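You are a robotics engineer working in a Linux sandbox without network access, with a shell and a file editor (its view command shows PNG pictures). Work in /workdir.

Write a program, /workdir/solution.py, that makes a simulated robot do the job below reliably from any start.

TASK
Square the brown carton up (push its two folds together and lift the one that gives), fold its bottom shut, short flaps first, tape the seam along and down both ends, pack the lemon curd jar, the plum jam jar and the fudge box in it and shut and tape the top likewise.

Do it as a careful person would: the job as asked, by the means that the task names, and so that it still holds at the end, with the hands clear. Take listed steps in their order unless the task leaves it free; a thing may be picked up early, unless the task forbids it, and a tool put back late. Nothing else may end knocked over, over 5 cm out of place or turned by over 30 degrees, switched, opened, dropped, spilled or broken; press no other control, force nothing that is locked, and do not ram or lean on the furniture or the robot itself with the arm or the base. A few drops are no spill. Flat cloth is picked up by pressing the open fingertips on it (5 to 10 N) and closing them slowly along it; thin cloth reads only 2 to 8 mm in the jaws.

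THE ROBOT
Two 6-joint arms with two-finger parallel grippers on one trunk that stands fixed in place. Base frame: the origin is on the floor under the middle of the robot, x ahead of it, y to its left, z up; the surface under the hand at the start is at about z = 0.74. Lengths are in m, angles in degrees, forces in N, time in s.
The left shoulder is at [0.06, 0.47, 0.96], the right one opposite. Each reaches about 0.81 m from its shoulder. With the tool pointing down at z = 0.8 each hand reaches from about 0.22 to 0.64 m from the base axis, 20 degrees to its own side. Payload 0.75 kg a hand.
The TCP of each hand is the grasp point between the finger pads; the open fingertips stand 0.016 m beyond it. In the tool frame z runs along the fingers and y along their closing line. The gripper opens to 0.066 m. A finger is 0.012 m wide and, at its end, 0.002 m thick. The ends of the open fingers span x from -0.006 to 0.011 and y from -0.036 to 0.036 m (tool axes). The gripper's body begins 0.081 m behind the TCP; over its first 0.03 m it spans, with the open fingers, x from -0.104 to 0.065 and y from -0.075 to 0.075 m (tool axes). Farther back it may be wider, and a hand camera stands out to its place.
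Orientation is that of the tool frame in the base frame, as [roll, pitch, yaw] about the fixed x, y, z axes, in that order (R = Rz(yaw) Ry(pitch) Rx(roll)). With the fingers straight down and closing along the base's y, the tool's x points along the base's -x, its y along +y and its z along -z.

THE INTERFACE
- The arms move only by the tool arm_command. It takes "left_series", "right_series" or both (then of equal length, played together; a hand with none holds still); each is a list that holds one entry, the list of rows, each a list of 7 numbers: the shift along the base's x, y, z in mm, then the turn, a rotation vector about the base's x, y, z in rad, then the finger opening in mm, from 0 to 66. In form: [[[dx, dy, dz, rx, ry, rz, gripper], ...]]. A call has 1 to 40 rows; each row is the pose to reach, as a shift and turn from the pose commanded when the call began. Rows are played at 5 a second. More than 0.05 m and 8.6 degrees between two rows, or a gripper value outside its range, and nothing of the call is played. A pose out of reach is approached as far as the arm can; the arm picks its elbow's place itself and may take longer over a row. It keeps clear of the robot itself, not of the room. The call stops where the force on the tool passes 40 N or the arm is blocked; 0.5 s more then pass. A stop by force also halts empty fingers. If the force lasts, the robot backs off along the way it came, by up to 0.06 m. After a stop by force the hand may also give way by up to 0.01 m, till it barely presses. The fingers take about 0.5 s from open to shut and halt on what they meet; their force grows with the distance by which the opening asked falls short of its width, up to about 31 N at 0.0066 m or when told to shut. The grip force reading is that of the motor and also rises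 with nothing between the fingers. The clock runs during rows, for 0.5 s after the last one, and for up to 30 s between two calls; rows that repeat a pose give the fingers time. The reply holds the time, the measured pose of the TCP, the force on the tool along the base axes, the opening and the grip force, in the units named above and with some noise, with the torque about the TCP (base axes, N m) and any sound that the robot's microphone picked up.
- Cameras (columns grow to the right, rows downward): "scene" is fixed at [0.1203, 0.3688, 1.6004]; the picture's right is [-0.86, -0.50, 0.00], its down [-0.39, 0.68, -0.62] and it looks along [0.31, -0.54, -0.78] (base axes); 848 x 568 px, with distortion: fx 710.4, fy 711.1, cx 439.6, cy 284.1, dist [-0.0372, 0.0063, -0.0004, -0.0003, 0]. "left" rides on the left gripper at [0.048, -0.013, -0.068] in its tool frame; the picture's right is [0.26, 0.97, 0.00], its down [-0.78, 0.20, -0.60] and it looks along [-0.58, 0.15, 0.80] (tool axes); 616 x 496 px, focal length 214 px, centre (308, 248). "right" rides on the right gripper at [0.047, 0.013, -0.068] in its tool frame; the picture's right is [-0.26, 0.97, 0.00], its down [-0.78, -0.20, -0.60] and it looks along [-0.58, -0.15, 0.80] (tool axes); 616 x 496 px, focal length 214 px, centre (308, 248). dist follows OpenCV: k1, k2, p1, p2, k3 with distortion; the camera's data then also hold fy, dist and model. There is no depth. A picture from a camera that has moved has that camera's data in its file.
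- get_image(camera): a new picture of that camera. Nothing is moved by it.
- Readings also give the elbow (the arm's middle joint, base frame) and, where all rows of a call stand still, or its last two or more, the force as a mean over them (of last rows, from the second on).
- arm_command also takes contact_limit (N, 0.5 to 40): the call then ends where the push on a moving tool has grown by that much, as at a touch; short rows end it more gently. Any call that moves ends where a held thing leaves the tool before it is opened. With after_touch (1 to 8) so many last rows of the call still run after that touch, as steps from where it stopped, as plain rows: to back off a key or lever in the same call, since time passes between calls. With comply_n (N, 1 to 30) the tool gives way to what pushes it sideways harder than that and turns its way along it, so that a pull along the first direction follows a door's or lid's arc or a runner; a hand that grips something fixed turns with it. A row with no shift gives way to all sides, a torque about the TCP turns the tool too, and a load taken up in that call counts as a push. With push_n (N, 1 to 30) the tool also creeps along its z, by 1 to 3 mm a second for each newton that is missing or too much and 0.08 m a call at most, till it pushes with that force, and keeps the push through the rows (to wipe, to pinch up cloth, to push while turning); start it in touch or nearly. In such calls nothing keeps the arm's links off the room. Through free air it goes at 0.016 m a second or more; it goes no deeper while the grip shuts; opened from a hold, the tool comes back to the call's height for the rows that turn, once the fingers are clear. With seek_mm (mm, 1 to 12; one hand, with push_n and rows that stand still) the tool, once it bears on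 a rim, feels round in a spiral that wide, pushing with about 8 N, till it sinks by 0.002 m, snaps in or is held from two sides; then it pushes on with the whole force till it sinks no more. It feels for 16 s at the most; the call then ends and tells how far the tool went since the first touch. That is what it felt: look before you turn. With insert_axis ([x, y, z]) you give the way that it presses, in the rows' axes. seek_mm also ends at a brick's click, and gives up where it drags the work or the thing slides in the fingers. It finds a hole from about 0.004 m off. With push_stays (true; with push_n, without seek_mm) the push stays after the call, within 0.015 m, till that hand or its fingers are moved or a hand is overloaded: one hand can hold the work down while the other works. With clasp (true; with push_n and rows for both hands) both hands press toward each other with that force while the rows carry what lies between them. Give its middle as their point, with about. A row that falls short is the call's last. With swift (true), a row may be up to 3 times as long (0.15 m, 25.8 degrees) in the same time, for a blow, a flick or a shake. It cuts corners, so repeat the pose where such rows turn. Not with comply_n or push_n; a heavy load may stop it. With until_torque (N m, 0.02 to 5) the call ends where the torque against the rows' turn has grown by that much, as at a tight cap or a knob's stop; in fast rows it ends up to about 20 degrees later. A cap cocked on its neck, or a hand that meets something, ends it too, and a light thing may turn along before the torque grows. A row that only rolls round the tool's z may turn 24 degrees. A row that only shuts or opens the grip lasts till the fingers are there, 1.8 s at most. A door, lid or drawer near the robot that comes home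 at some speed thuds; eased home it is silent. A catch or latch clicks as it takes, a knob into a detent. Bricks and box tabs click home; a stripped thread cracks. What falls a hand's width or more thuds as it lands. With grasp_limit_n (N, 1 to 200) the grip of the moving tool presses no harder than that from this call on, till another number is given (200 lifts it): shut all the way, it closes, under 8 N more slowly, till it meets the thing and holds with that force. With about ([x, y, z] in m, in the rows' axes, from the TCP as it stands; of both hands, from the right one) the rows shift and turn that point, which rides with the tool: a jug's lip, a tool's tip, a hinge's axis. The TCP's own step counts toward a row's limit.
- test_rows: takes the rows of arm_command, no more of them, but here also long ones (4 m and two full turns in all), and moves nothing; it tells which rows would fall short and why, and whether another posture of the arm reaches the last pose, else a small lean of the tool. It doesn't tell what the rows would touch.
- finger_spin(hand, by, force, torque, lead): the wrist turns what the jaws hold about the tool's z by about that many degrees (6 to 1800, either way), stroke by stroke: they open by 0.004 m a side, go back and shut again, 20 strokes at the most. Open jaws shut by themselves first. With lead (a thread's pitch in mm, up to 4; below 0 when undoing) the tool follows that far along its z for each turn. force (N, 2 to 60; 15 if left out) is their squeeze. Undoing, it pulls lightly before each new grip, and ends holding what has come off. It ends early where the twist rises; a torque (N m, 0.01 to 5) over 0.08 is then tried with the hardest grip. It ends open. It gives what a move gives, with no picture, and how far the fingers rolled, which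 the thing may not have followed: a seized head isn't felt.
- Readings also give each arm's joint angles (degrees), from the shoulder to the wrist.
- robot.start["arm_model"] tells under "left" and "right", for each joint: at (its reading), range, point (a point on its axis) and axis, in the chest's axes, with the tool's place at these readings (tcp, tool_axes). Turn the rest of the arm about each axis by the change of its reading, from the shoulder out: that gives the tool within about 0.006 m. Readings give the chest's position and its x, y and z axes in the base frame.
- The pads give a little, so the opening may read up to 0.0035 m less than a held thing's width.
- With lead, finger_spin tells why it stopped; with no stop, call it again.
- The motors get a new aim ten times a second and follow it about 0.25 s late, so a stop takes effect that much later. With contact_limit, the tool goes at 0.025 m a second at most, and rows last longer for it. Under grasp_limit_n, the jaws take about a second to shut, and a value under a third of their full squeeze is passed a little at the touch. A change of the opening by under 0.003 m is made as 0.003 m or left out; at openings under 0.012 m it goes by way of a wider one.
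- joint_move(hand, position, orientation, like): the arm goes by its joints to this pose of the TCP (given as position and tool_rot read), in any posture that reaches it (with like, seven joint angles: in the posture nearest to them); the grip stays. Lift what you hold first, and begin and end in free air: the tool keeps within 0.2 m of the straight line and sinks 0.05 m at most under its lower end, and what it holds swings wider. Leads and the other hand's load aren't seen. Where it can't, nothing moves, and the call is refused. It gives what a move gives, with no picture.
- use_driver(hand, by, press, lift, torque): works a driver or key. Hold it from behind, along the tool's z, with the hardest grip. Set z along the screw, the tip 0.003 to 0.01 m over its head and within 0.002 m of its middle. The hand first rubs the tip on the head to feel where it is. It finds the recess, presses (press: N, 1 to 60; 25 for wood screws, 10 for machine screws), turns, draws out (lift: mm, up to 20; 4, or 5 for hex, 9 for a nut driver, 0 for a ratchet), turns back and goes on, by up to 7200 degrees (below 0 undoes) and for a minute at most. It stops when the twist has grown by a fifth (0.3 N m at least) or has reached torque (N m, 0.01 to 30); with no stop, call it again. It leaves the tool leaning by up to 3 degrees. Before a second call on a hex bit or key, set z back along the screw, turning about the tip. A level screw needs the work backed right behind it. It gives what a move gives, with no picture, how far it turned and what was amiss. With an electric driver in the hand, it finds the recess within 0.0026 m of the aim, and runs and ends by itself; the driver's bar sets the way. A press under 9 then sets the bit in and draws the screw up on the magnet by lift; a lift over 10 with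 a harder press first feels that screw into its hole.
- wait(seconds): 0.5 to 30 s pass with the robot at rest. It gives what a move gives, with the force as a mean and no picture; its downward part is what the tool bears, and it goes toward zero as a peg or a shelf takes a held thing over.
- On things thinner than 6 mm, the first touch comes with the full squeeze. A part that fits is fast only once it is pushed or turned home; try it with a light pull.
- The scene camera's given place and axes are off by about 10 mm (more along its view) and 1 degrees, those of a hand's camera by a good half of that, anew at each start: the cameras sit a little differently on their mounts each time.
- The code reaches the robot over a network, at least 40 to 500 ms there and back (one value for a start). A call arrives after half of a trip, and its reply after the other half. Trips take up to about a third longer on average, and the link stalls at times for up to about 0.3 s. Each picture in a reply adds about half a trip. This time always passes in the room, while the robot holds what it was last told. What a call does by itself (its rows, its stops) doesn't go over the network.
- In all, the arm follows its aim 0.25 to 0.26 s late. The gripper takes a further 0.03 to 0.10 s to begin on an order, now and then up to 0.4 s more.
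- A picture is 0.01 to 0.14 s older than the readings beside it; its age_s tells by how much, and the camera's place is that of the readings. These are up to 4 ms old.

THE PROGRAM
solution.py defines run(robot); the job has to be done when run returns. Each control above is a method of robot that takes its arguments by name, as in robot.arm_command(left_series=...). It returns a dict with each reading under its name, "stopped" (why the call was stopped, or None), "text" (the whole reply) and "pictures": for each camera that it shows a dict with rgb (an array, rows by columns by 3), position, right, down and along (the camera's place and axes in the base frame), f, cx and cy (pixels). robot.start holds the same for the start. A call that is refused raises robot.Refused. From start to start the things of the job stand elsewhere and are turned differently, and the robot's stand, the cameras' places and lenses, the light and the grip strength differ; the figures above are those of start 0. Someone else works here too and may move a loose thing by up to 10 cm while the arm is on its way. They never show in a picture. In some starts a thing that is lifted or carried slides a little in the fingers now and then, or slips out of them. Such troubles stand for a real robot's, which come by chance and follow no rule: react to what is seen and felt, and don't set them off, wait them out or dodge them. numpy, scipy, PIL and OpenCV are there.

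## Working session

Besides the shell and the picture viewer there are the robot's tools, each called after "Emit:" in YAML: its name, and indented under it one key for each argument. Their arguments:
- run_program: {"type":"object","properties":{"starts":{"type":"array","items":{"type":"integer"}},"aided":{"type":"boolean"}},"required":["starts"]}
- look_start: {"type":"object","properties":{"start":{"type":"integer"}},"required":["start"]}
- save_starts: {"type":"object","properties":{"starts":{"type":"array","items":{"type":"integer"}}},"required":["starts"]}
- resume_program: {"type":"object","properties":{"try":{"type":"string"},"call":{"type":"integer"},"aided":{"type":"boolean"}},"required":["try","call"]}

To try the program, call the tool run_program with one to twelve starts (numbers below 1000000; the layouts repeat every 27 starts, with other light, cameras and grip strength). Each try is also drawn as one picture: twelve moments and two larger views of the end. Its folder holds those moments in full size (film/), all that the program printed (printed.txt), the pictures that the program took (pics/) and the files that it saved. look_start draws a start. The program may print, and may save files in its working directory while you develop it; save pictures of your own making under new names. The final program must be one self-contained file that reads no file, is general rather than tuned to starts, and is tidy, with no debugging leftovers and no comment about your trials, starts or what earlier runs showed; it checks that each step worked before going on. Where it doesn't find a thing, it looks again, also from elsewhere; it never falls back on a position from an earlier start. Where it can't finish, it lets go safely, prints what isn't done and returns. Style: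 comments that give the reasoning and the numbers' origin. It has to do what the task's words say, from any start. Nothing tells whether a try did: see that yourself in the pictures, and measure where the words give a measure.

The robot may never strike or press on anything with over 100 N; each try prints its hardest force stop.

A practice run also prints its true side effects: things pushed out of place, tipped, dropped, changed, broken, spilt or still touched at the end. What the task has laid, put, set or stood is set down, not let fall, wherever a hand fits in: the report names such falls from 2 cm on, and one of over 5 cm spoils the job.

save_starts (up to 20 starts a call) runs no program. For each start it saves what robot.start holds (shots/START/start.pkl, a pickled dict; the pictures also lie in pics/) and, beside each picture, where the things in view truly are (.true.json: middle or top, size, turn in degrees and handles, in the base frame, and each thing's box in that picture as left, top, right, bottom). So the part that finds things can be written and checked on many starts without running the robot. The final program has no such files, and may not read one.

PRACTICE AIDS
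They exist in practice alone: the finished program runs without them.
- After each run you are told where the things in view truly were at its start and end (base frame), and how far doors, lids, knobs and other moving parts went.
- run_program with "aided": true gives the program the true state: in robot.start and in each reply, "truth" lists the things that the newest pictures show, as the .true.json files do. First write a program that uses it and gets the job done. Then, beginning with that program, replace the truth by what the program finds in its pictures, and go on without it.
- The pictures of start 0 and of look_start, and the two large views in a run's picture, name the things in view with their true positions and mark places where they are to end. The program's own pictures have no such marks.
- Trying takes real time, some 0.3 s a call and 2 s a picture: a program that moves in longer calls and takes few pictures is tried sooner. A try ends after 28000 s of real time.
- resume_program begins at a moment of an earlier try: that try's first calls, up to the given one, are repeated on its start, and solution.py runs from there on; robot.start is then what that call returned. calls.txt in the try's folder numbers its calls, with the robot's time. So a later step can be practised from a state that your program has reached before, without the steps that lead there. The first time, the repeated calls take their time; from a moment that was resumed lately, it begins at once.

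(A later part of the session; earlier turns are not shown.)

```bash
cd /workdir; ls; ls dev src; wc -l src/*.py; cat dev/b.sh; cat dev/extra.py
```

```text
__pycache__
dev
pics
runs
shots
solution.py
src
start0
v
dev:
b.sh
base.py
c1.py
c10.py
c11.py
c2.py
c3.py
c4.py
c5.py
c6.py
c7.py
c8.py
c9.py
calls.py
dry.py
dry_patch.py
e1.py
e10.py
e11.py
e12.py
e2.py
e3.py
e4.py
e5.py
e6.py
e7.py
e7_straddle.py
e8.py
e9.py
extra.py
f1.py
fitk.py
g1.py
harness.py
last.sh
lib0.py
lk.py
lm.py
mk.sh
mock.py
mockr.py
mont.py
mv.py
off.py
old_job.py
pk.py
plan.py
r.sh
s.sh
see.sh
spy.py
sub.py
t.sh
top.py
tp.py
tr
trace.py
truth_eyes.py
tt.py
vis.py
viz.py
zoom.py

src:
a_head.py
b_arms.py
c_things.py
d_fit.py
e_shapes.py
f_eyes.py
g1_goods.py
g2_former.py
g3_folder.py
g4_taper.py
g5_job.py
    85 src/a_head.py
   259 src/b_arms.py
    97 src/c_things.py
   208 src/d_fit.py
   107 src/e_shapes.py
   252 src/f_eyes.py
   248 src/g1_goods.py
   228 src/g2_former.py
   136 src/g3_folder.py
   248 src/g4_taper.py
    96 src/g5_job.py
  1964 total
#!/bin/bash
# b.sh "trace names" [try call] : practice build
cd /workdir
( cat src/[a-g]*.py dev/spy.py; echo "TRACE=set('$1'.split())"; [ -f dev/extra.py ] && cat dev/extra.py; if [ -n "$2" ]; then echo "RESUME=('$2',$3)"; else echo "RESUME=None"; fi; cat dev/harness.py ) > solution.py
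python3 -m py_compile solution.py
# practice only: lay the jars on their sides and take pictures
def _lay(J,name,places,yaws):
    P,E=J.packer,J.eyes; good=E.goods[name]; others=P.others(name)
    for hand in ('right','left'):
      for place in places[hand]:
        if any(np.linalg.norm(level(o.centre)-place)<0.1 for o in others): continue
        for yaw in yaws:
          there=Good(level(place,TABLE+0.0265),yaw,LYING_JAR)
          for tilt in (45,35,55):
            goal=P.best_grip(hand,there,others,[tilt])
            if not goal: continue
            for y in range(0,360,15):
                g=Good(good.centre,y,JAR); pose=g.carry(there,goal)
                if J.arms.comfort(hand,pose,raised(pose,0.05),raised(pose,0.1))>8 and clearance(pose,others)>0.01:
                    E.goods[name]=g; pose=P.pick(hand,name,pose); g=Good(E.goods[name].centre,y,JAR)
                    E.goods[name]=there; P.put(hand,there.carry(g,pose)); print('LAID',name,hand,place,yaw,tilt)
                    E.shoot(hand); return
    print('cannot lay',name)
def _work(J):
    E,A,P=J.eyes,J.arms,J.packer; E.survey()
    k=int(E.gun.yaw*7)%4
    for name,yaws in (('first jar',[90,120,-90,150,180]),('second jar',[180,150,-150,120])):
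        b=E.gun.centre[1]-0.2
        _lay(J,name,{'right':[np.array([0.42,b-0.03,0])] if name[0]=='f' else [],'left':P.handover_places(name)},yaws)
    A.rise(1.03); E.look_from(LOOKOUTS,0*Z)
    for name in ('first jar','second jar'):
        g=E.goods[name]
        for hand in SIDE:
            for tilts in ([0,10,-10,20,-20],[35],[55]):
                pose=P.best_grip(hand,g,P.others(name),tilts)
                if pose:
                    P.make_way(hand); A.rise(0.93); A.swing(**{hand:raised(pose,0.1)}); E.shoot(hand); A.go(0.1,**{hand:raised(pose,0.05)}); E.shoot(hand); A.shift(**{hand:0.05*Z})
Job.work=_work
```

```bash
cd /workdir; cat src/d_fit.py
```

```text
# ---------------------------------------------------------------- fitting shapes to pictures

# How much a pixel looks like a thing, from 0 to 1, given r = log(red / green) and
# y = log(green / blue) less those of the table. The things' own (r, y) are noted beside them.
COLOURS = {
    "card": lambda r, y: np.where((r > 0.36) | (r < -0.1) | (y > 3 * np.abs(r) + 0.12) | (y < r - 0.15),
                                  np.nan, (r + y / 2 - 0.1) / 0.2),    # 0.19, 0.25; the rest may hide it
    "tape": lambda r, y: np.minimum((r + y / 4 - 0.28) / 0.22, y / 0.3),                    # 0.40, 0.85
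    "gun": lambda r, y: (r + y / 4 - 0.22) / 0.2,                                           # tape, or red
    "red": lambda r, y: (r - y / 2 - 0.25) / 0.3,                                           # 1.05, 0.10
    "gold": lambda r, y: np.minimum((y - 2.3 * np.abs(r)) / 0.3, (y - 0.15) / 0.4),         # 0.22, 0.90
    "teal": lambda r, y: (-r - 0.04) / 0.14,                                                # -0.23, 0.02
}
NEAR = 0.01    # shapes are cut off this far in front of the lens


class View:
    """A hand camera's picture, with the pose that the hand was read to have.

    `pose` is where the hand is reckoned to be. The columns of `joint_slack` are the likely ways,
    as shift and turn, in which the joints' offsets put it off that; `slack` is how far it may
    be off beyond those, in m and rad.
    """

    def __init__(self, hand, picture, read, mount, white):
        self.hand, self.read, self.mount = hand, read, mount
        self.pose, self.joint_slack, self.slack = read, 0, (0, 0)
        self.focal, self.middle = picture["f"], np.array([picture["cx"], picture["cy"]]) - 0.5
        self.rgb = picture["rgb"].astype(np.float32)
        log = np.log(cv2.GaussianBlur(self.rgb, (0, 0), 0.8) + 4) - np.log(white + 4).astype(np.float32)
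        self.r, self.y, self.light = log[..., 0] - log[..., 1], log[..., 1] - log[..., 2], np.exp(log[..., 0])
        self.fields = {}

    def field(self, colour):
        """How much each pixel has a colour. It is NaN on the dark grey robot, which may hide a
        thing, and wherever it is too dark to tell."""
        if colour == "dark":
            return np.clip((0.62 - self.light) / 0.25, 0, 1)
        if colour not in self.fields:
            grey = np.hypot(self.r, self.y) < 0.25
            self.fields[colour] = np.where(self.light < np.where(grey, 0.36, 0.12), 0 if colour == "tape" else np.nan,
                                           np.clip(COLOURS[colour](self.r, self.y), 0, 1)).astype(np.float32)
        return self.fields[colour]

    def ignore(self, part):
        """Blanks out what a convex part, given in tool axes, hides."""
        pixels = self.pixels((part - self.mount[0]) @ self.mount[1])
        cv2.fillConvexPoly(self.light, cv2.convexHull(pixels.astype(np.int32)), 0)

    def camera(self):
        p, R = self.pose
        return p + R @ self.mount[0], R @ self.mount[1]

    def local(self, points):
        eye, axes = self.camera()
        return (points - eye) @ axes

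    def pixels(self, local):
        return self.middle + self.focal * local[:, :2] / np.maximum(local[:, 2:], NEAR)

    def shows(self, colour, points):
        """How much each point has a colour in the picture; NaN where that cannot be seen."""
        local = self.local(points)
        return np.where(local[:, 2] > NEAR, self.sample(self.field(colour), self.pixels(local)[None])[0], np.nan)

    @staticmethod
    def sample(image, pixels):
        return cv2.remap(image, pixels.astype(np.float32), None, cv2.INTER_LINEAR, borderValue=(np.nan,) * 3)

    def outline(self, parts, shown):
        """Points on the outline of convex parts, where it belongs to the first `shown` of them:
        each as a mix of all their corners, and with its outward direction in the picture."""
        corners = self.local(np.vstack(parts))
        every, covered = np.eye(len(corners)), np.zeros(self.rgb.shape[:2], np.float32)
        mixes, normals, first = [every[:0]], [np.zeros((0, 2))], 0
        for number, part in enumerate(parts):
            mix, first = every[first:first + len(part)], first + len(part)
            depth = mix @ corners[:, 2]
            i, j = np.nonzero((depth > NEAR)[:, None] & (depth <= NEAR))
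            cut = ((depth[i] - NEAR) / (depth[i] - depth[j]))[:, None]
            mix = np.vstack([mix[depth > NEAR], (1 - cut) * mix[i] + cut * mix[j]])
            if len(mix) < 3:
                continue
            pixels = self.pixels(mix @ corners)
            hull = cv2.convexHull(pixels.astype(np.float32), returnPoints=False)[:, 0]
            cv2.fillConvexPoly(covered, np.round(16 * pixels[hull]).astype(np.int32), 1, shift=4)
            for a, b in zip(hull, np.roll(hull, -1)) if number < shown else ():
                # A point every 3 mm or so, and closer on what is right before the lens.
                step = np.clip(0.04 * (mix[[a, b]] @ corners[:, 2]).max(), 0.001, 0.003)
                count = int(np.linalg.norm((mix[b] - mix[a]) @ corners) / step) + 1
                mixes.append(mix[a] + ((np.arange(count) + 0.5) / count)[:, None] * (mix[b] - mix[a]))
                normals.append(np.tile(unit((pixels[b] - pixels[a])[::-1] * (1, -1)), (count, 1)))
        mixes, normals = np.vstack(mixes), np.vstack(normals)
        if not len(mixes):
            return mixes, normals
        pixels = self.pixels(mixes @ corners)
        outer = (self.sample(covered, pixels[:, None] + np.array([[2.0], [4.0]]) * normals[:, None]) < 0.5).all(axis=1)
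        return mixes[outer], normals[outer]

    def edges(self, colour, pixels, normals, reach):
        """How far along its normal from each pixel the colour ends, if within reach; else NaN.
        Also tells where both sides of the pixel can be seen at all."""
        window = int(np.clip(reach / 4, 2, 6))
        steps = np.arange(-reach - window - 1, reach + window + 2)
        line = pixels[:, None] + steps[:, None] * normals[:, None]
        runs = sliding_window_view(self.sample(self.field(colour), line), window, axis=1).mean(axis=2)
        drop = runs[:, :2 * reach + 1] - runs[:, -2 * reach - 1:]
        offsets = np.arange(-reach, reach + 1)
        best = (np.nan_to_num(drop) - 0.3 * np.abs(offsets) / reach).argmax(axis=1)
        rows = np.arange(len(best))
        # The colour scales are not linear, so the exact place is where the raw picture is steepest.
        steep = np.nan_to_num(np.diff(self.sample(self.rgb, line), axis=1) ** 2).sum(axis=2) + 1
        around = np.arange(-2, 2)
        weight = steep[rows[:, None], (best + window + 1)[:, None] + around]
        place = offsets[best] + weight @ (around + 0.5) / weight.sum(axis=1)
        return np.where(np.nan_to_num(drop[rows, best]) > 0.35, place, np.nan), np.isfinite(drop[:, reach])


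class Fit:
    """A shape fitted to its outline in some views, together with the hands' errors.

    `shape(values)` gives layers, each as a colour, convex parts of that colour, and parts that
    may hide them. `spread` says how far each value may be from its guess. The outline is first
    sought within `reach` pixels.
    """

    def __init__(self, shape, guess, spread, views, reach):
        self.views = views = [copy.copy(view) for view in views]
        guess, spread, starts = np.array(guess, float), np.array(spread, float), [view.pose for view in views]
        # The unknowns, in units of their spreads: the values, both arms' joint offsets, and
        # what is left of each view's error.
        count, size = len(guess), len(guess) + 12 + 6 * len(views)
        slacks = np.zeros((len(views), 6, size))
        for i, view in enumerate(views):
            slacks[i, :, count:count + 12] = view.joint_slack
            slacks[i, :, count + 12 + 6 * i:count + 18 + 6 * i] = np.diag(np.repeat(view.slack, 3))
        state = np.zeros(size)
        for reach in [max(3, int(reach * 0.7 ** max(0, i - 1))) for i in range(4 + int(2 * np.log(reach)))]:
            layers = shape(guess + spread * state[:count])
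            changed = [shape(guess + spread * state[:count] + 0.01 * change) for change in np.diag(spread)]
            found, self.tally = [np.zeros((0, size + 2))], np.zeros((len(views), 2), int)
            for k, (colour, parts, hiding) in enumerate(layers):
                corners = np.vstack(parts + hiding)
                moves = np.array([np.vstack(other[k][1] + other[k][2]) - corners for other in changed]) / 0.01
                for view, slack, tally in zip(views, slacks, self.tally):
                    found.append(self.compare(view, slack, tally, colour, parts, hiding, moves, reach))
            found = np.vstack(found)
            rows, misses, noises, step = found[:, :-2], found[:, -2], found[:, -1], np.zeros(size)
            for share in (2, 1, 0.5, 0.3, 0.2):    # points that do not follow the others lose their say
                weight = 1 / (noises ** 2 + reach ** 2 / 10) / (1 + ((misses - rows @ step) / (1 + share * reach)) ** 2) ** 2
                covariance = np.linalg.inv(rows.T * weight @ rows + np.eye(size))
                step = covariance @ (rows.T * weight @ misses - state)
            state += step
            for view, (p, R), off in zip(views, starts, slacks @ state):
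                view.pose = p + off[:3], from_vector(off[3:]) @ R
        self.values, self.doubt = guess + spread * state[:count], spread * np.sqrt(np.diag(covariance)[:count])
        self.joints = state[count:count + 12], covariance[count:count + 12, count:count + 12]
        self.confirmed, plain = self.tally.sum(axis=0)
        # The score is the share of the outline that was confirmed, less something for how far the
        # unknowns had to go: each view accounts for about 4 of that surprise. The 10 keeps a few
        # chance points from making a match.
        self.surprise = state @ state
        self.score = self.confirmed / (plain + 10) - (self.surprise / (20 + 25 * len(views))) ** 2

    @staticmethod
    def compare(view, slack, tally, colour, parts, hiding, moves, reach):
        """For each point of the outline that has an edge near it: how the unknowns move it along
        its normal, how far off the edge is, and the noise of that, all in pixels. Adds to the
        tally how many points were confirmed, and how many were in plain sight."""
        mixes, normals = view.outline(parts + hiding, len(parts))
        if not len(mixes):
            return np.zeros((0, slack.shape[1] + 2))
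        points = mixes @ np.vstack(parts + hiding)
        local = view.local(points)
        miss, plain = view.edges(colour, view.pixels(local), normals, reach)
        found, scale = np.isfinite(miss), view.focal / local[:, 2]
        close = np.nan_to_num(np.abs(miss), nan=99) < 2 + 0.001 * scale
        tally += close.sum(), (close | plain).sum()
        slope = np.c_[normals, -(normals * local[:, :2]).sum(axis=1) / local[:, 2]] * scale[:, None] @ view.camera()[1].T
        rows = -np.c_[slope, np.cross(points - view.pose[0], slope)] @ slack
        rows[:, :len(moves)] = ((mixes @ moves) * slope).sum(axis=2).T
        # Half a pixel and half a millimetre, but as if an outline held only 20 such findings,
        # since neighbouring points share their faults.
        noise = (0.5 + 0.0005 * scale) * np.sqrt(max(1, found.sum() / 20))
        return np.c_[rows, miss, noise][found]


def search(shape, guess, views, radius, turn):
    """Rough places for a shape whose first values are x, y and yaw, within a radius and a turn
    of the guess: those where the most of it falls on its colours. Yields the best first."""
    layers, middle = shape(guess), level(guess)
    step = max(0.008, np.ptp(np.vstack(layers[0][1]), axis=0).max() / 20)
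    xy = np.mgrid[-radius:radius:step, -radius:radius:step, 0:1].reshape(3, -1).T
    yaws = np.arange(-(turn // 10), turn // 10 + 1) * 10
    scores = np.zeros((len(yaws), len(xy)))
    for colour, parts, _ in layers:
        inner = np.vstack([part.mean(axis=0) + f * (part[::len(part) // 8] - part.mean(axis=0))[:8]
                           for part in parts for f in (0.5, 0.9)])
        for view in views:
            for score, yaw in zip(scores, yaws):
                points = middle + xy[:, None] + (inner - middle) @ about(Z, yaw).T
                pixels = view.pixels(view.local(points.reshape(-1, 3))).reshape(len(xy), -1, 2)
                score += np.nan_to_num(view.sample(view.field(colour), pixels)).mean(axis=1)
    while scores.max() > 0.1:
        k, i = np.unravel_index(scores.argmax(), scores.shape)
        yield np.r_[guess[:2] + xy[i, :2], guess[2] + yaws[k], guess[3:]]
        scores[np.ix_(np.abs(yaws - yaws[k]) < 25, np.linalg.norm(xy - xy[i], axis=1) < 0.04)] = 0
```

```bash
cd /workdir; cat src/e_shapes.py src/f_eyes.py
```

```text
# ---------------------------------------------------------------- the things' shapes
# Each is a function of x, y, yaw and further values, as Fit and search take them.

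CORNERS = np.array(list(itertools.product((-0.5, 0.5), repeat=3)))
RING = np.array([heading(yaw) for yaw in range(0, 360, 15)])


def block(middle, *edges):
    return middle + CORNERS @ np.array(edges)


def drum(x, y, radius, bottom, top):
    """An upright cylinder."""
    return np.vstack([(x, y, z) + radius * RING for z in (bottom, top)])


def placed(parts, centre, axes):
    return [centre + part @ axes.T for part in parts]


def finger_shape(_):
    """The last 0.028 m of the open fingers, in tool axes."""
    return [("dark", [np.array([(x, side * y, 0.016) for x in (-0.0024, 0.0075) for y in (0.033, 0.0347)]
                               + [(x, side * y, -0.012) for x in (-0.0122, 0.0128) for y in (0.0357, 0.048)])
                      for side in (-1, 1)], [])]


def jar_shape(values, foot=TABLE):
    """The lid. The glass below it has no clear outline."""
    x, y, _ = values
    return [("gold", [drum(x, y, JAR[0] / 2, foot + 0.052, foot + JAR[2])], [drum(x, y, 0.028, foot, foot + 0.05)])]


def lying_jar_shape(values, foot=TABLE):
    """The lid, and the contents that show through the glass."""
    x, y, yaw = values
    lid, contents = placed([drum(0, 0, JAR[0] / 2, 0.02, 0.032), drum(0, 0, 0.024, -0.028, 0.02)],
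                           np.array([x, y, foot + JAR[0] / 2]), about(Z, yaw) @ about(Y, 90))
    return [("gold", [lid], [contents]), ("jam", [contents], [lid])]


def fudge_shape(values, foot=TABLE):
    x, y, yaw = values
    return [("teal", [block((x, y, foot + FUDGE[2] / 2), *(about(Z, yaw) * FUDGE).T)], [])]


def gun_layers(centre, axes):
    """The roll and the handle, whose edges are rounded by 3 mm; and the red hub on the roll."""
    handle = np.array([(x, GUN_GRIP[1] + a * y, b * z) for x in (-0.1535, -0.03)
                       for y, z in ((0.01, 0.013), (0.007, 0.016)) for a in (-1, 1) for b in (-1, 1)])
    run = np.vstack([drum(*ROLLER[:2], 0.015, -0.028, 0.028), drum(*ROLL, 0.046, -TAPE / 2, TAPE / 2)])
    roll, hub = drum(*ROLL, 0.0527, -TAPE / 2, TAPE / 2), drum(*ROLL, 0.0364, TAPE / 2 - 0.001, TAPE / 2)
    handle, run, roll, hub = placed([handle, run, roll, hub], centre, axes)
    return [("gun", [roll, handle], [run]), ("red", [hub], [])]


def roller_layers(centre, axes):
    """The tape where it comes from the roll and goes round the roller, which it meets at 212
    degrees from the gun's x. It is cut into flat pieces; what lies beyond is left unsaid."""
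    path = [ROLLER + ROLLER_RADIUS * heading(yaw) for yaw in range(212, 333, 30)]
    path = [path[0] + run * heading(122) for run in (0.11, 0.025)] + path
    hiding, *pieces = placed([block((a + b) / 2, b - a, TAPE * Z, 0.0001 * np.cross(unit(b - a), Z))
                              for a, b in zip(path, path[1:])], centre, axes)
    return [("tape", pieces, [hiding])]


def gun_shape(values):
    x, y, yaw = values
    return gun_layers(np.array([x, y, GUN_HEIGHT]), about(Z, yaw))


def carton_parts(angle, upper, lower):
    """Four walls and eight flaps, about the walls' middle. `angle` is that between a long and a
    short wall. The flaps' angles, inward, are given for the right, far, left and near side."""
    parts, slant = [], heading(angle)
    for side, (along, length, reach, half) in enumerate(
            [(X, LENGTH, -WIDTH * slant, WALL / 2), (slant, WIDTH, LENGTH * X, WALL / 2 - CARD),
             (-X, LENGTH, WIDTH * slant, WALL / 2), (-slant, WIDTH, -LENGTH * X, WALL / 2 - CARD)]):
        out = np.array([along[1], -along[0], 0])
        middle = (reach + CARD * out) / 2
        parts.append(block(middle, length * along, CARD * out, 2 * half * Z))
        for up, fold in ((Z, upper[side]), (-Z, lower[side])):
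            way, face = up * cosd(fold) - out * sind(fold), out * cosd(fold) + up * sind(fold)
            parts.append(block(middle + half * up + FLAP / 2 * way, (length - SLOTS[side % 2]) * along,
                               CARD * face, FLAP * way))
    return parts


OPEN, CREASED, SHUT, SPREAD = (0, 0, 0, 0), (0, 94, 0, 94), (90, 94, 90, 94), (-55, 0, -55, 0)
# For each state of the carton: how it is turned from standing, its walls' angle, and its upper
# and lower flaps' angles.
STATES = {"flat": (about(X, 90), 2, OPEN, OPEN), "lying": (about(X, 90), 88, OPEN, OPEN),
          "bottom up": (np.eye(3), 90, OPEN, OPEN), "creased": (np.eye(3), 90, CREASED, OPEN),
          "bottom ajar": (np.eye(3), 90, (50, 94, 50, 94), OPEN),
          "bottom shut": (np.eye(3), 90, SHUT, OPEN), "on end": (about(Y, -90), 90, SHUT, OPEN),
          "upright": (np.eye(3), 90, OPEN, SHUT), "spread": (np.eye(3), 90, SPREAD, SHUT),
          "half shut": (np.eye(3), 90, (-55, 94, -55, 85), SHUT), "shut": (np.eye(3), 90, SHUT, SHUT)}


def carton_shape(state):
    """Its further values are the walls' angle and the upper flaps' angles."""
    def shape(values):
        x, y, yaw, angle, *upper = values
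        turn = about(Z, yaw) @ STATES[state][0] @ about(Z, 90 - angle if state == "on end" else 0)
        parts = placed(carton_parts(angle, upper, STATES[state][3]), 0, turn)
        return [("card", placed(parts, np.array([x, y, TABLE - min(part[:, 2].min() for part in parts)]), np.eye(3)), [])]
    return shape


# ---------------------------------------------------------------- the eyes

# Where the left and the right hand look over the table from: x, y, the yaw that the camera faces
# and the fingers' dip. The turned wrists also bring out the joints' offsets.
LOOKOUTS = [((0.28, 0.12, -15, 90), (0.28, -0.36, 15, 90)), ((0.44, 0.15, 15, 70), (0.44, -0.4, -20, 75)),
            ((0.35, 0.04, -40, 72), (0.3, -0.74, 10, 90))]
# Each new look over the table is from somewhat elsewhere.
LOOKOUT_SHIFTS = np.array([[0, 0, 0], [0.03, -0.05, 0], [0, 0.05, 0.02]])
EVERYWHERE = (0.45, -0.35, 0), 0.65    # the middle and the radius of what the arms reach
MATCH = 0.62    # the least score of a fit that is believed


class Eyes:
    """Finds the things with the hand cameras, and learns from that where the hands truly are."""

    def __init__(self, arms):
        self.arms = arms
        # A root of the covariance of both arms' joint offsets, in degrees.
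        self.joint_doubt = np.diag([1.0, 1, 1, 3, 3, 3] * 2)
        self.mounts, self.whites = {}, {}
        self.goods, self.gun, self.carton = {}, None, None
        self.gun_grip = None    # the gun's middle and axes, in tool axes
        self.shots = [(hand, arms.robot.start["pictures"][hand], arms.read(hand)) for hand in SIDE]
        self.shifts = itertools.cycle(LOOKOUT_SHIFTS)

    def shoot(self, hand):
        return hand, self.arms.robot.get_image(camera=hand)["pictures"][hand], self.arms.read(hand)

    def develop(self, shots):
        return [View(hand, picture, read, self.mounts[hand], self.whites[hand]) for hand, picture, read in shots]

    def views(self, *hands):
        return self.develop([self.shoot(hand) for hand in hands])

    def calibrate(self, shots):
        """Takes each camera's white from the table, and its place on the hand from where it shows
        the open fingers. They alone are dark in all of its pictures."""
        for hand in SIDE:
            pictures = [picture for taken_by, picture, _ in shots if taken_by == hand]
            pixels = pictures[-1]["rgb"].reshape(-1, 3).astype(np.float32)
            self.whites[hand] = np.median(pixels[pixels[:, 1] >= np.percentile(pixels[:, 1], 60)], axis=0)
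            (p, R), given = next(read for taken_by, _, read in shots if taken_by == hand), pictures[0]
            mount = R.T @ (given["position"] - p), R.T @ np.column_stack([given[k] for k in ("right", "down", "along")])
            brightest = np.max([picture["rgb"] for picture in pictures], axis=0)
            view = View(hand, dict(given, rgb=brightest), (0 * Z, np.eye(3)), mount, self.whites[hand])
            view.slack = 0.007, 0.012
            fit = max((Fit(finger_shape, [0], [1], [view], reach) for reach in (20, 40)), key=lambda fit: fit.score)
            self.mounts[hand] = fit.views[0].camera() if fit.score > 0 else mount

    def reckon(self, views):
        """Gives the views the poses and the slack that follow from what is known of the joints."""
        for view in views:
            view.pose = self.arms.by_offsets(view.hand, view.read)
            view.joint_slack = jacobian(view.hand, *view.pose) @ np.split(self.joint_doubt, 2)[view.hand == "right"]
            view.slack = 0.0025, 0.014
        return views

    def learn(self, fit):
        """Takes over what a fit says about the hands. The offsets stay a little in doubt, since
        they also stand for the joints' play."""
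        arms, (change, covariance) = self.arms, fit.joints
        for hand, part in zip(SIDE, np.split(self.joint_doubt @ change, 2)):
            arms.offsets[hand][JOINTS] += part
        self.joint_doubt = np.linalg.cholesky(self.joint_doubt @ covariance @ self.joint_doubt.T + 0.02 * np.eye(12))
        for view in fit.views:
            p, R = arms.by_offsets(view.hand, view.read)
            if np.array_equal(view.read[0], arms.read(view.hand)[0]):
                arms.error[view.hand] = view.pose[0] - p, view.pose[1] @ R.T

    @staticmethod
    def match(shape, guess, spread, views, radius=0, turn=0, allowed=lambda values: True):
        """The best fit at the guess or, failing that, within a radius and a turn of it; or None."""
        best, guess = None, np.array(guess, float)
        for rough in itertools.chain([guess], itertools.islice(search(shape, guess, views, radius, turn), 5) if radius else ()):
            for reach in (14, 30, 60):
                fit = Fit(shape, rough, spread, views, reach)
                if allowed(fit.values) and fit.score > (best.score if best else MATCH):
                    best = fit
                if best and best.score > 0.85:
                    return best
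            if best:
                break
        return best

    def find(self, shape, guess, spread, views, *where):
        fit = self.match(shape, guess, spread, self.reckon(views), *where)
        if fit:
            self.learn(fit)
        return fit

    # ------------------------------------------------------------ finding in given views

    def match_carton(self, state, views, guess, radius, turn):
        _, angle, upper, _ = STATES[state]
        # Flaps stand still until they are first folded; shut ones are held.
        flaps = [1 if state in ("flat", "lying") or fold == 90 else 8 if fold else 3 for fold in upper]
        spread = [0.03, 0.03, 10, 1 if state == "flat" else 5 if state in ("lying", "bottom up") else 2, *flaps]
        return self.match(carton_shape(state), [*guess, angle, *upper], spread, self.reckon(views), radius, turn)

    def take_carton(self, state, fit):
        self.learn(fit)
        self.carton = Carton(level(fit.values), fit.values[2])
        self.carton.state, self.carton.angle, self.carton.flaps = state, fit.values[3], fit.values[4:]

    def find_gun(self, views, guess, radius, turn):
        fit = self.find(gun_shape, guess, [0.03, 0.03, 10], views, radius, turn)
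        if fit:
            self.gun = Thing(level(fit.values, GUN_HEIGHT), fit.values[2])
        return fit

    def find_good(self, name, views, guess, radius, foot=TABLE):
        """The jars are alike but for their contents, so each is the one that the other is not."""
        shape, size = (fudge_shape, FUDGE) if name == "fudge box" else (jar_shape, JAR)
        taken = [good.centre[:2] for key, good in self.goods.items() if key != name]
        fit = self.find(lambda values: shape(values, foot), guess, [0.03, 0.03, 20], views, radius, 90 * (size == FUDGE),
                        lambda values: all(np.linalg.norm(values[:2] - other) > 0.035 for other in taken))
        if fit:
            self.goods[name] = Good(level(fit.values, foot + size[2] / 2), fit.values[2], size)
        return fit

    # ------------------------------------------------------------ looking over the table

    def look_from(self, lookouts, shift, hands=SIDE):
        shots = []
        for lookout in lookouts:
            self.arms.swing(**{hand: (*drawn_in(hand, (shift + (x, y, 1.11), slanted(heading(yaw), dip, False))), 66)
                               for hand, (x, y, yaw, dip) in zip(SIDE, lookout) if hand in hands})
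            shots += [self.shoot(hand) for hand in hands]
        return shots

    @property
    def surveyed(self):
        return self.carton and self.gun and len(self.goods) == len(PACKING)

    def survey(self):
        """Finds all the things at the start. Two lookouts mostly show them; else a third is added."""
        shift = next(self.shifts)
        for lookouts in (LOOKOUTS[:2], LOOKOUTS[2:]):
            self.shots += self.look_from(lookouts, shift)
            self.calibrate(self.shots)
            views = self.develop(self.shots)
            fit = None if self.carton else self.match_carton("flat", views, (0.45, -0.2, -90), 0.3, 90)
            if fit:
                self.take_carton("flat", fit)
            if not self.gun:
                self.find_gun(views, (0.45, -0.45, 0), 0.3, 180)
            for name in PACKING:
                if name not in self.goods:
                    self.find_good(name, views, (0.5, 0, 0), 0.4)
            if self.surveyed:
                return
        raise Trouble("the carton, the gun and the three goods are not all to be seen")

    def look_over(self, states):
        """Finds the things anew. The carton is in one of these states, or else in any."""
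        views = self.develop(self.look_from(LOOKOUTS, next(self.shifts)))
        for names in (states, [state for state in STATES if state not in states]):
            fits = {state: self.match_carton(state, views, self.carton.values, 0.2, 90) for state in names}
            state = max(fits, key=lambda state: fits[state].score if fits[state] else 0)
            if fits[state]:
                self.take_carton(state, fits[state])
                break
        else:
            raise Trouble("the carton is in no state that is known")
        self.find_gun(views, self.gun.values, 0.4, 180)
        # First each good near its place, so that a jar that has strayed is not taken for the other.
        loose = [name for name, good in self.goods.items() if not good.packed]
        for name in [name for name in loose if not self.find_good(name, views, self.goods[name].values, 0.13)]:
            self.find_good(name, views, *EVERYWHERE)

    def look_for_gun(self):
        views = self.develop(self.look_from(LOOKOUTS[::2], next(self.shifts), ["right"]))
        self.find_gun(views, self.gun.values, 0.25, 180)

    # ------------------------------------------------------------ looking again, from where the hands are

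    @staticmethod
    def unmoved(name, before, now):
        if np.linalg.norm(level(now.centre - before.centre)) > 0.035 or abs(now.turn_from(before)) > 20:
            raise Trouble(f"the {name} is not where it was")
        return now

    def box(self, state, *hands, steady=True):
        before = self.carton
        views = self.views(*hands)
        for view in views:
            if self.arms.holding[view.hand] == FUDGE_GRIP:    # its label would pass for the table
                view.ignore(block(0.012 * Z, 0.1 * X, 0.055 * Y, 0.045 * Z))
        fit = self.match_carton(state, views, before.values, 0.12, 30)
        if not fit:
            raise Trouble(f"the carton is not seen to be {state}")
        self.take_carton(state, fit)
        return self.unmoved("carton", before, self.carton) if steady else self.carton

    def good(self, name, hand, foot=TABLE):
        """Also makes sure that no good near it has been moved, perhaps into the hand's way."""
        before, (view,) = self.goods[name], self.views(hand)
        for other, good in list(self.goods.items()):
            if other != name and not good.packed and np.linalg.norm(good.centre - before.centre) < 0.22:
                self.find_good(other, [view], good.values, 0.11)
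                self.unmoved(other, good, self.goods[other])
        if foot > TABLE:    # the carton's floor lies in shade
            view.light *= 4
        if not self.find_good(name, [view], before.values, 0.12, foot):
            raise Trouble(f"the {name} is not to be seen")
        return self.unmoved(name, before, self.goods[name])

    def gun_on_table(self):
        before = self.gun
        if not self.find_gun(self.views("right"), before.values, 0.12, 30):
            raise Trouble("the gun is not to be seen")
        return self.unmoved("gun", before, self.gun)

    def gun_in_hand(self):
        """Measures how the gun sits in the fingers. It can slide and turn in the pads' plane."""
        offset, turn = self.gun_grip
        view, = self.views("right")
        view.pose, view.slack = (0 * Z, np.eye(3)), (0.002, 0.01)

        def grip(values):
            axes = from_vector(values[3:]) @ turn
            return values[:3] + axes @ turn.T @ offset, axes
        fit = self.match(lambda values: gun_layers(*grip(values)), np.zeros(6), [0.012, 0.002, 0.008, 0.03, 0.2, 0.03], [view])
        if not fit:
            raise Trouble("the gun is not seen in the fingers")
        self.gun_grip = grip(fit.values)

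    def roller(self):
        """How far the roller is from where it is reckoned to be, by the left camera; or None."""
        (p, R), (offset, turn), (view,) = self.arms.pose("right"), self.gun_grip, self.views("left")
        view.pose = self.arms.pose("left")
        fit = self.match(lambda v: roller_layers(p + R @ offset + v[:3], R @ turn @ from_vector(v[3:])),
                         np.zeros(6), [0.015] * 3 + [0.003] * 3, [view])
        return fit and fit.values[:3]

    def strip(self, top, tail=0.04):
        """How plainly the hands see tape on both sides of the seam, every 0.01 m along it and
        down the end walls. Each camera counts for the faces that are turned to it."""
        box, half = self.carton, LENGTH / 2 + CARD
        stations = [(along * X + top * Z, Z) for along in np.linspace(-0.095, 0.095, 20)]
        stations += [(end * half * X + (top - down) * Z, end * X) for end in (-1, 1) for down in np.arange(0.01, tail + 0.001, 0.01)]
        seen = np.zeros((len(stations), 2))
        for view in self.views(*SIDE):
            view.pose = self.arms.pose(view.hand)
            for sides, (place, normal) in zip(seen, stations):
                place = box.centre + box.axes @ place
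                if (view.camera()[0] - place) @ box.axes @ normal > 0:
                    shown = view.shows("tape", place + np.outer(np.r_[-12:-4, 5:13] / 1000, box.n))
                    sides[:] = np.maximum(sides, np.nan_to_num(shown).reshape(2, -1).mean(axis=1))
        return seen.min(axis=1)
```

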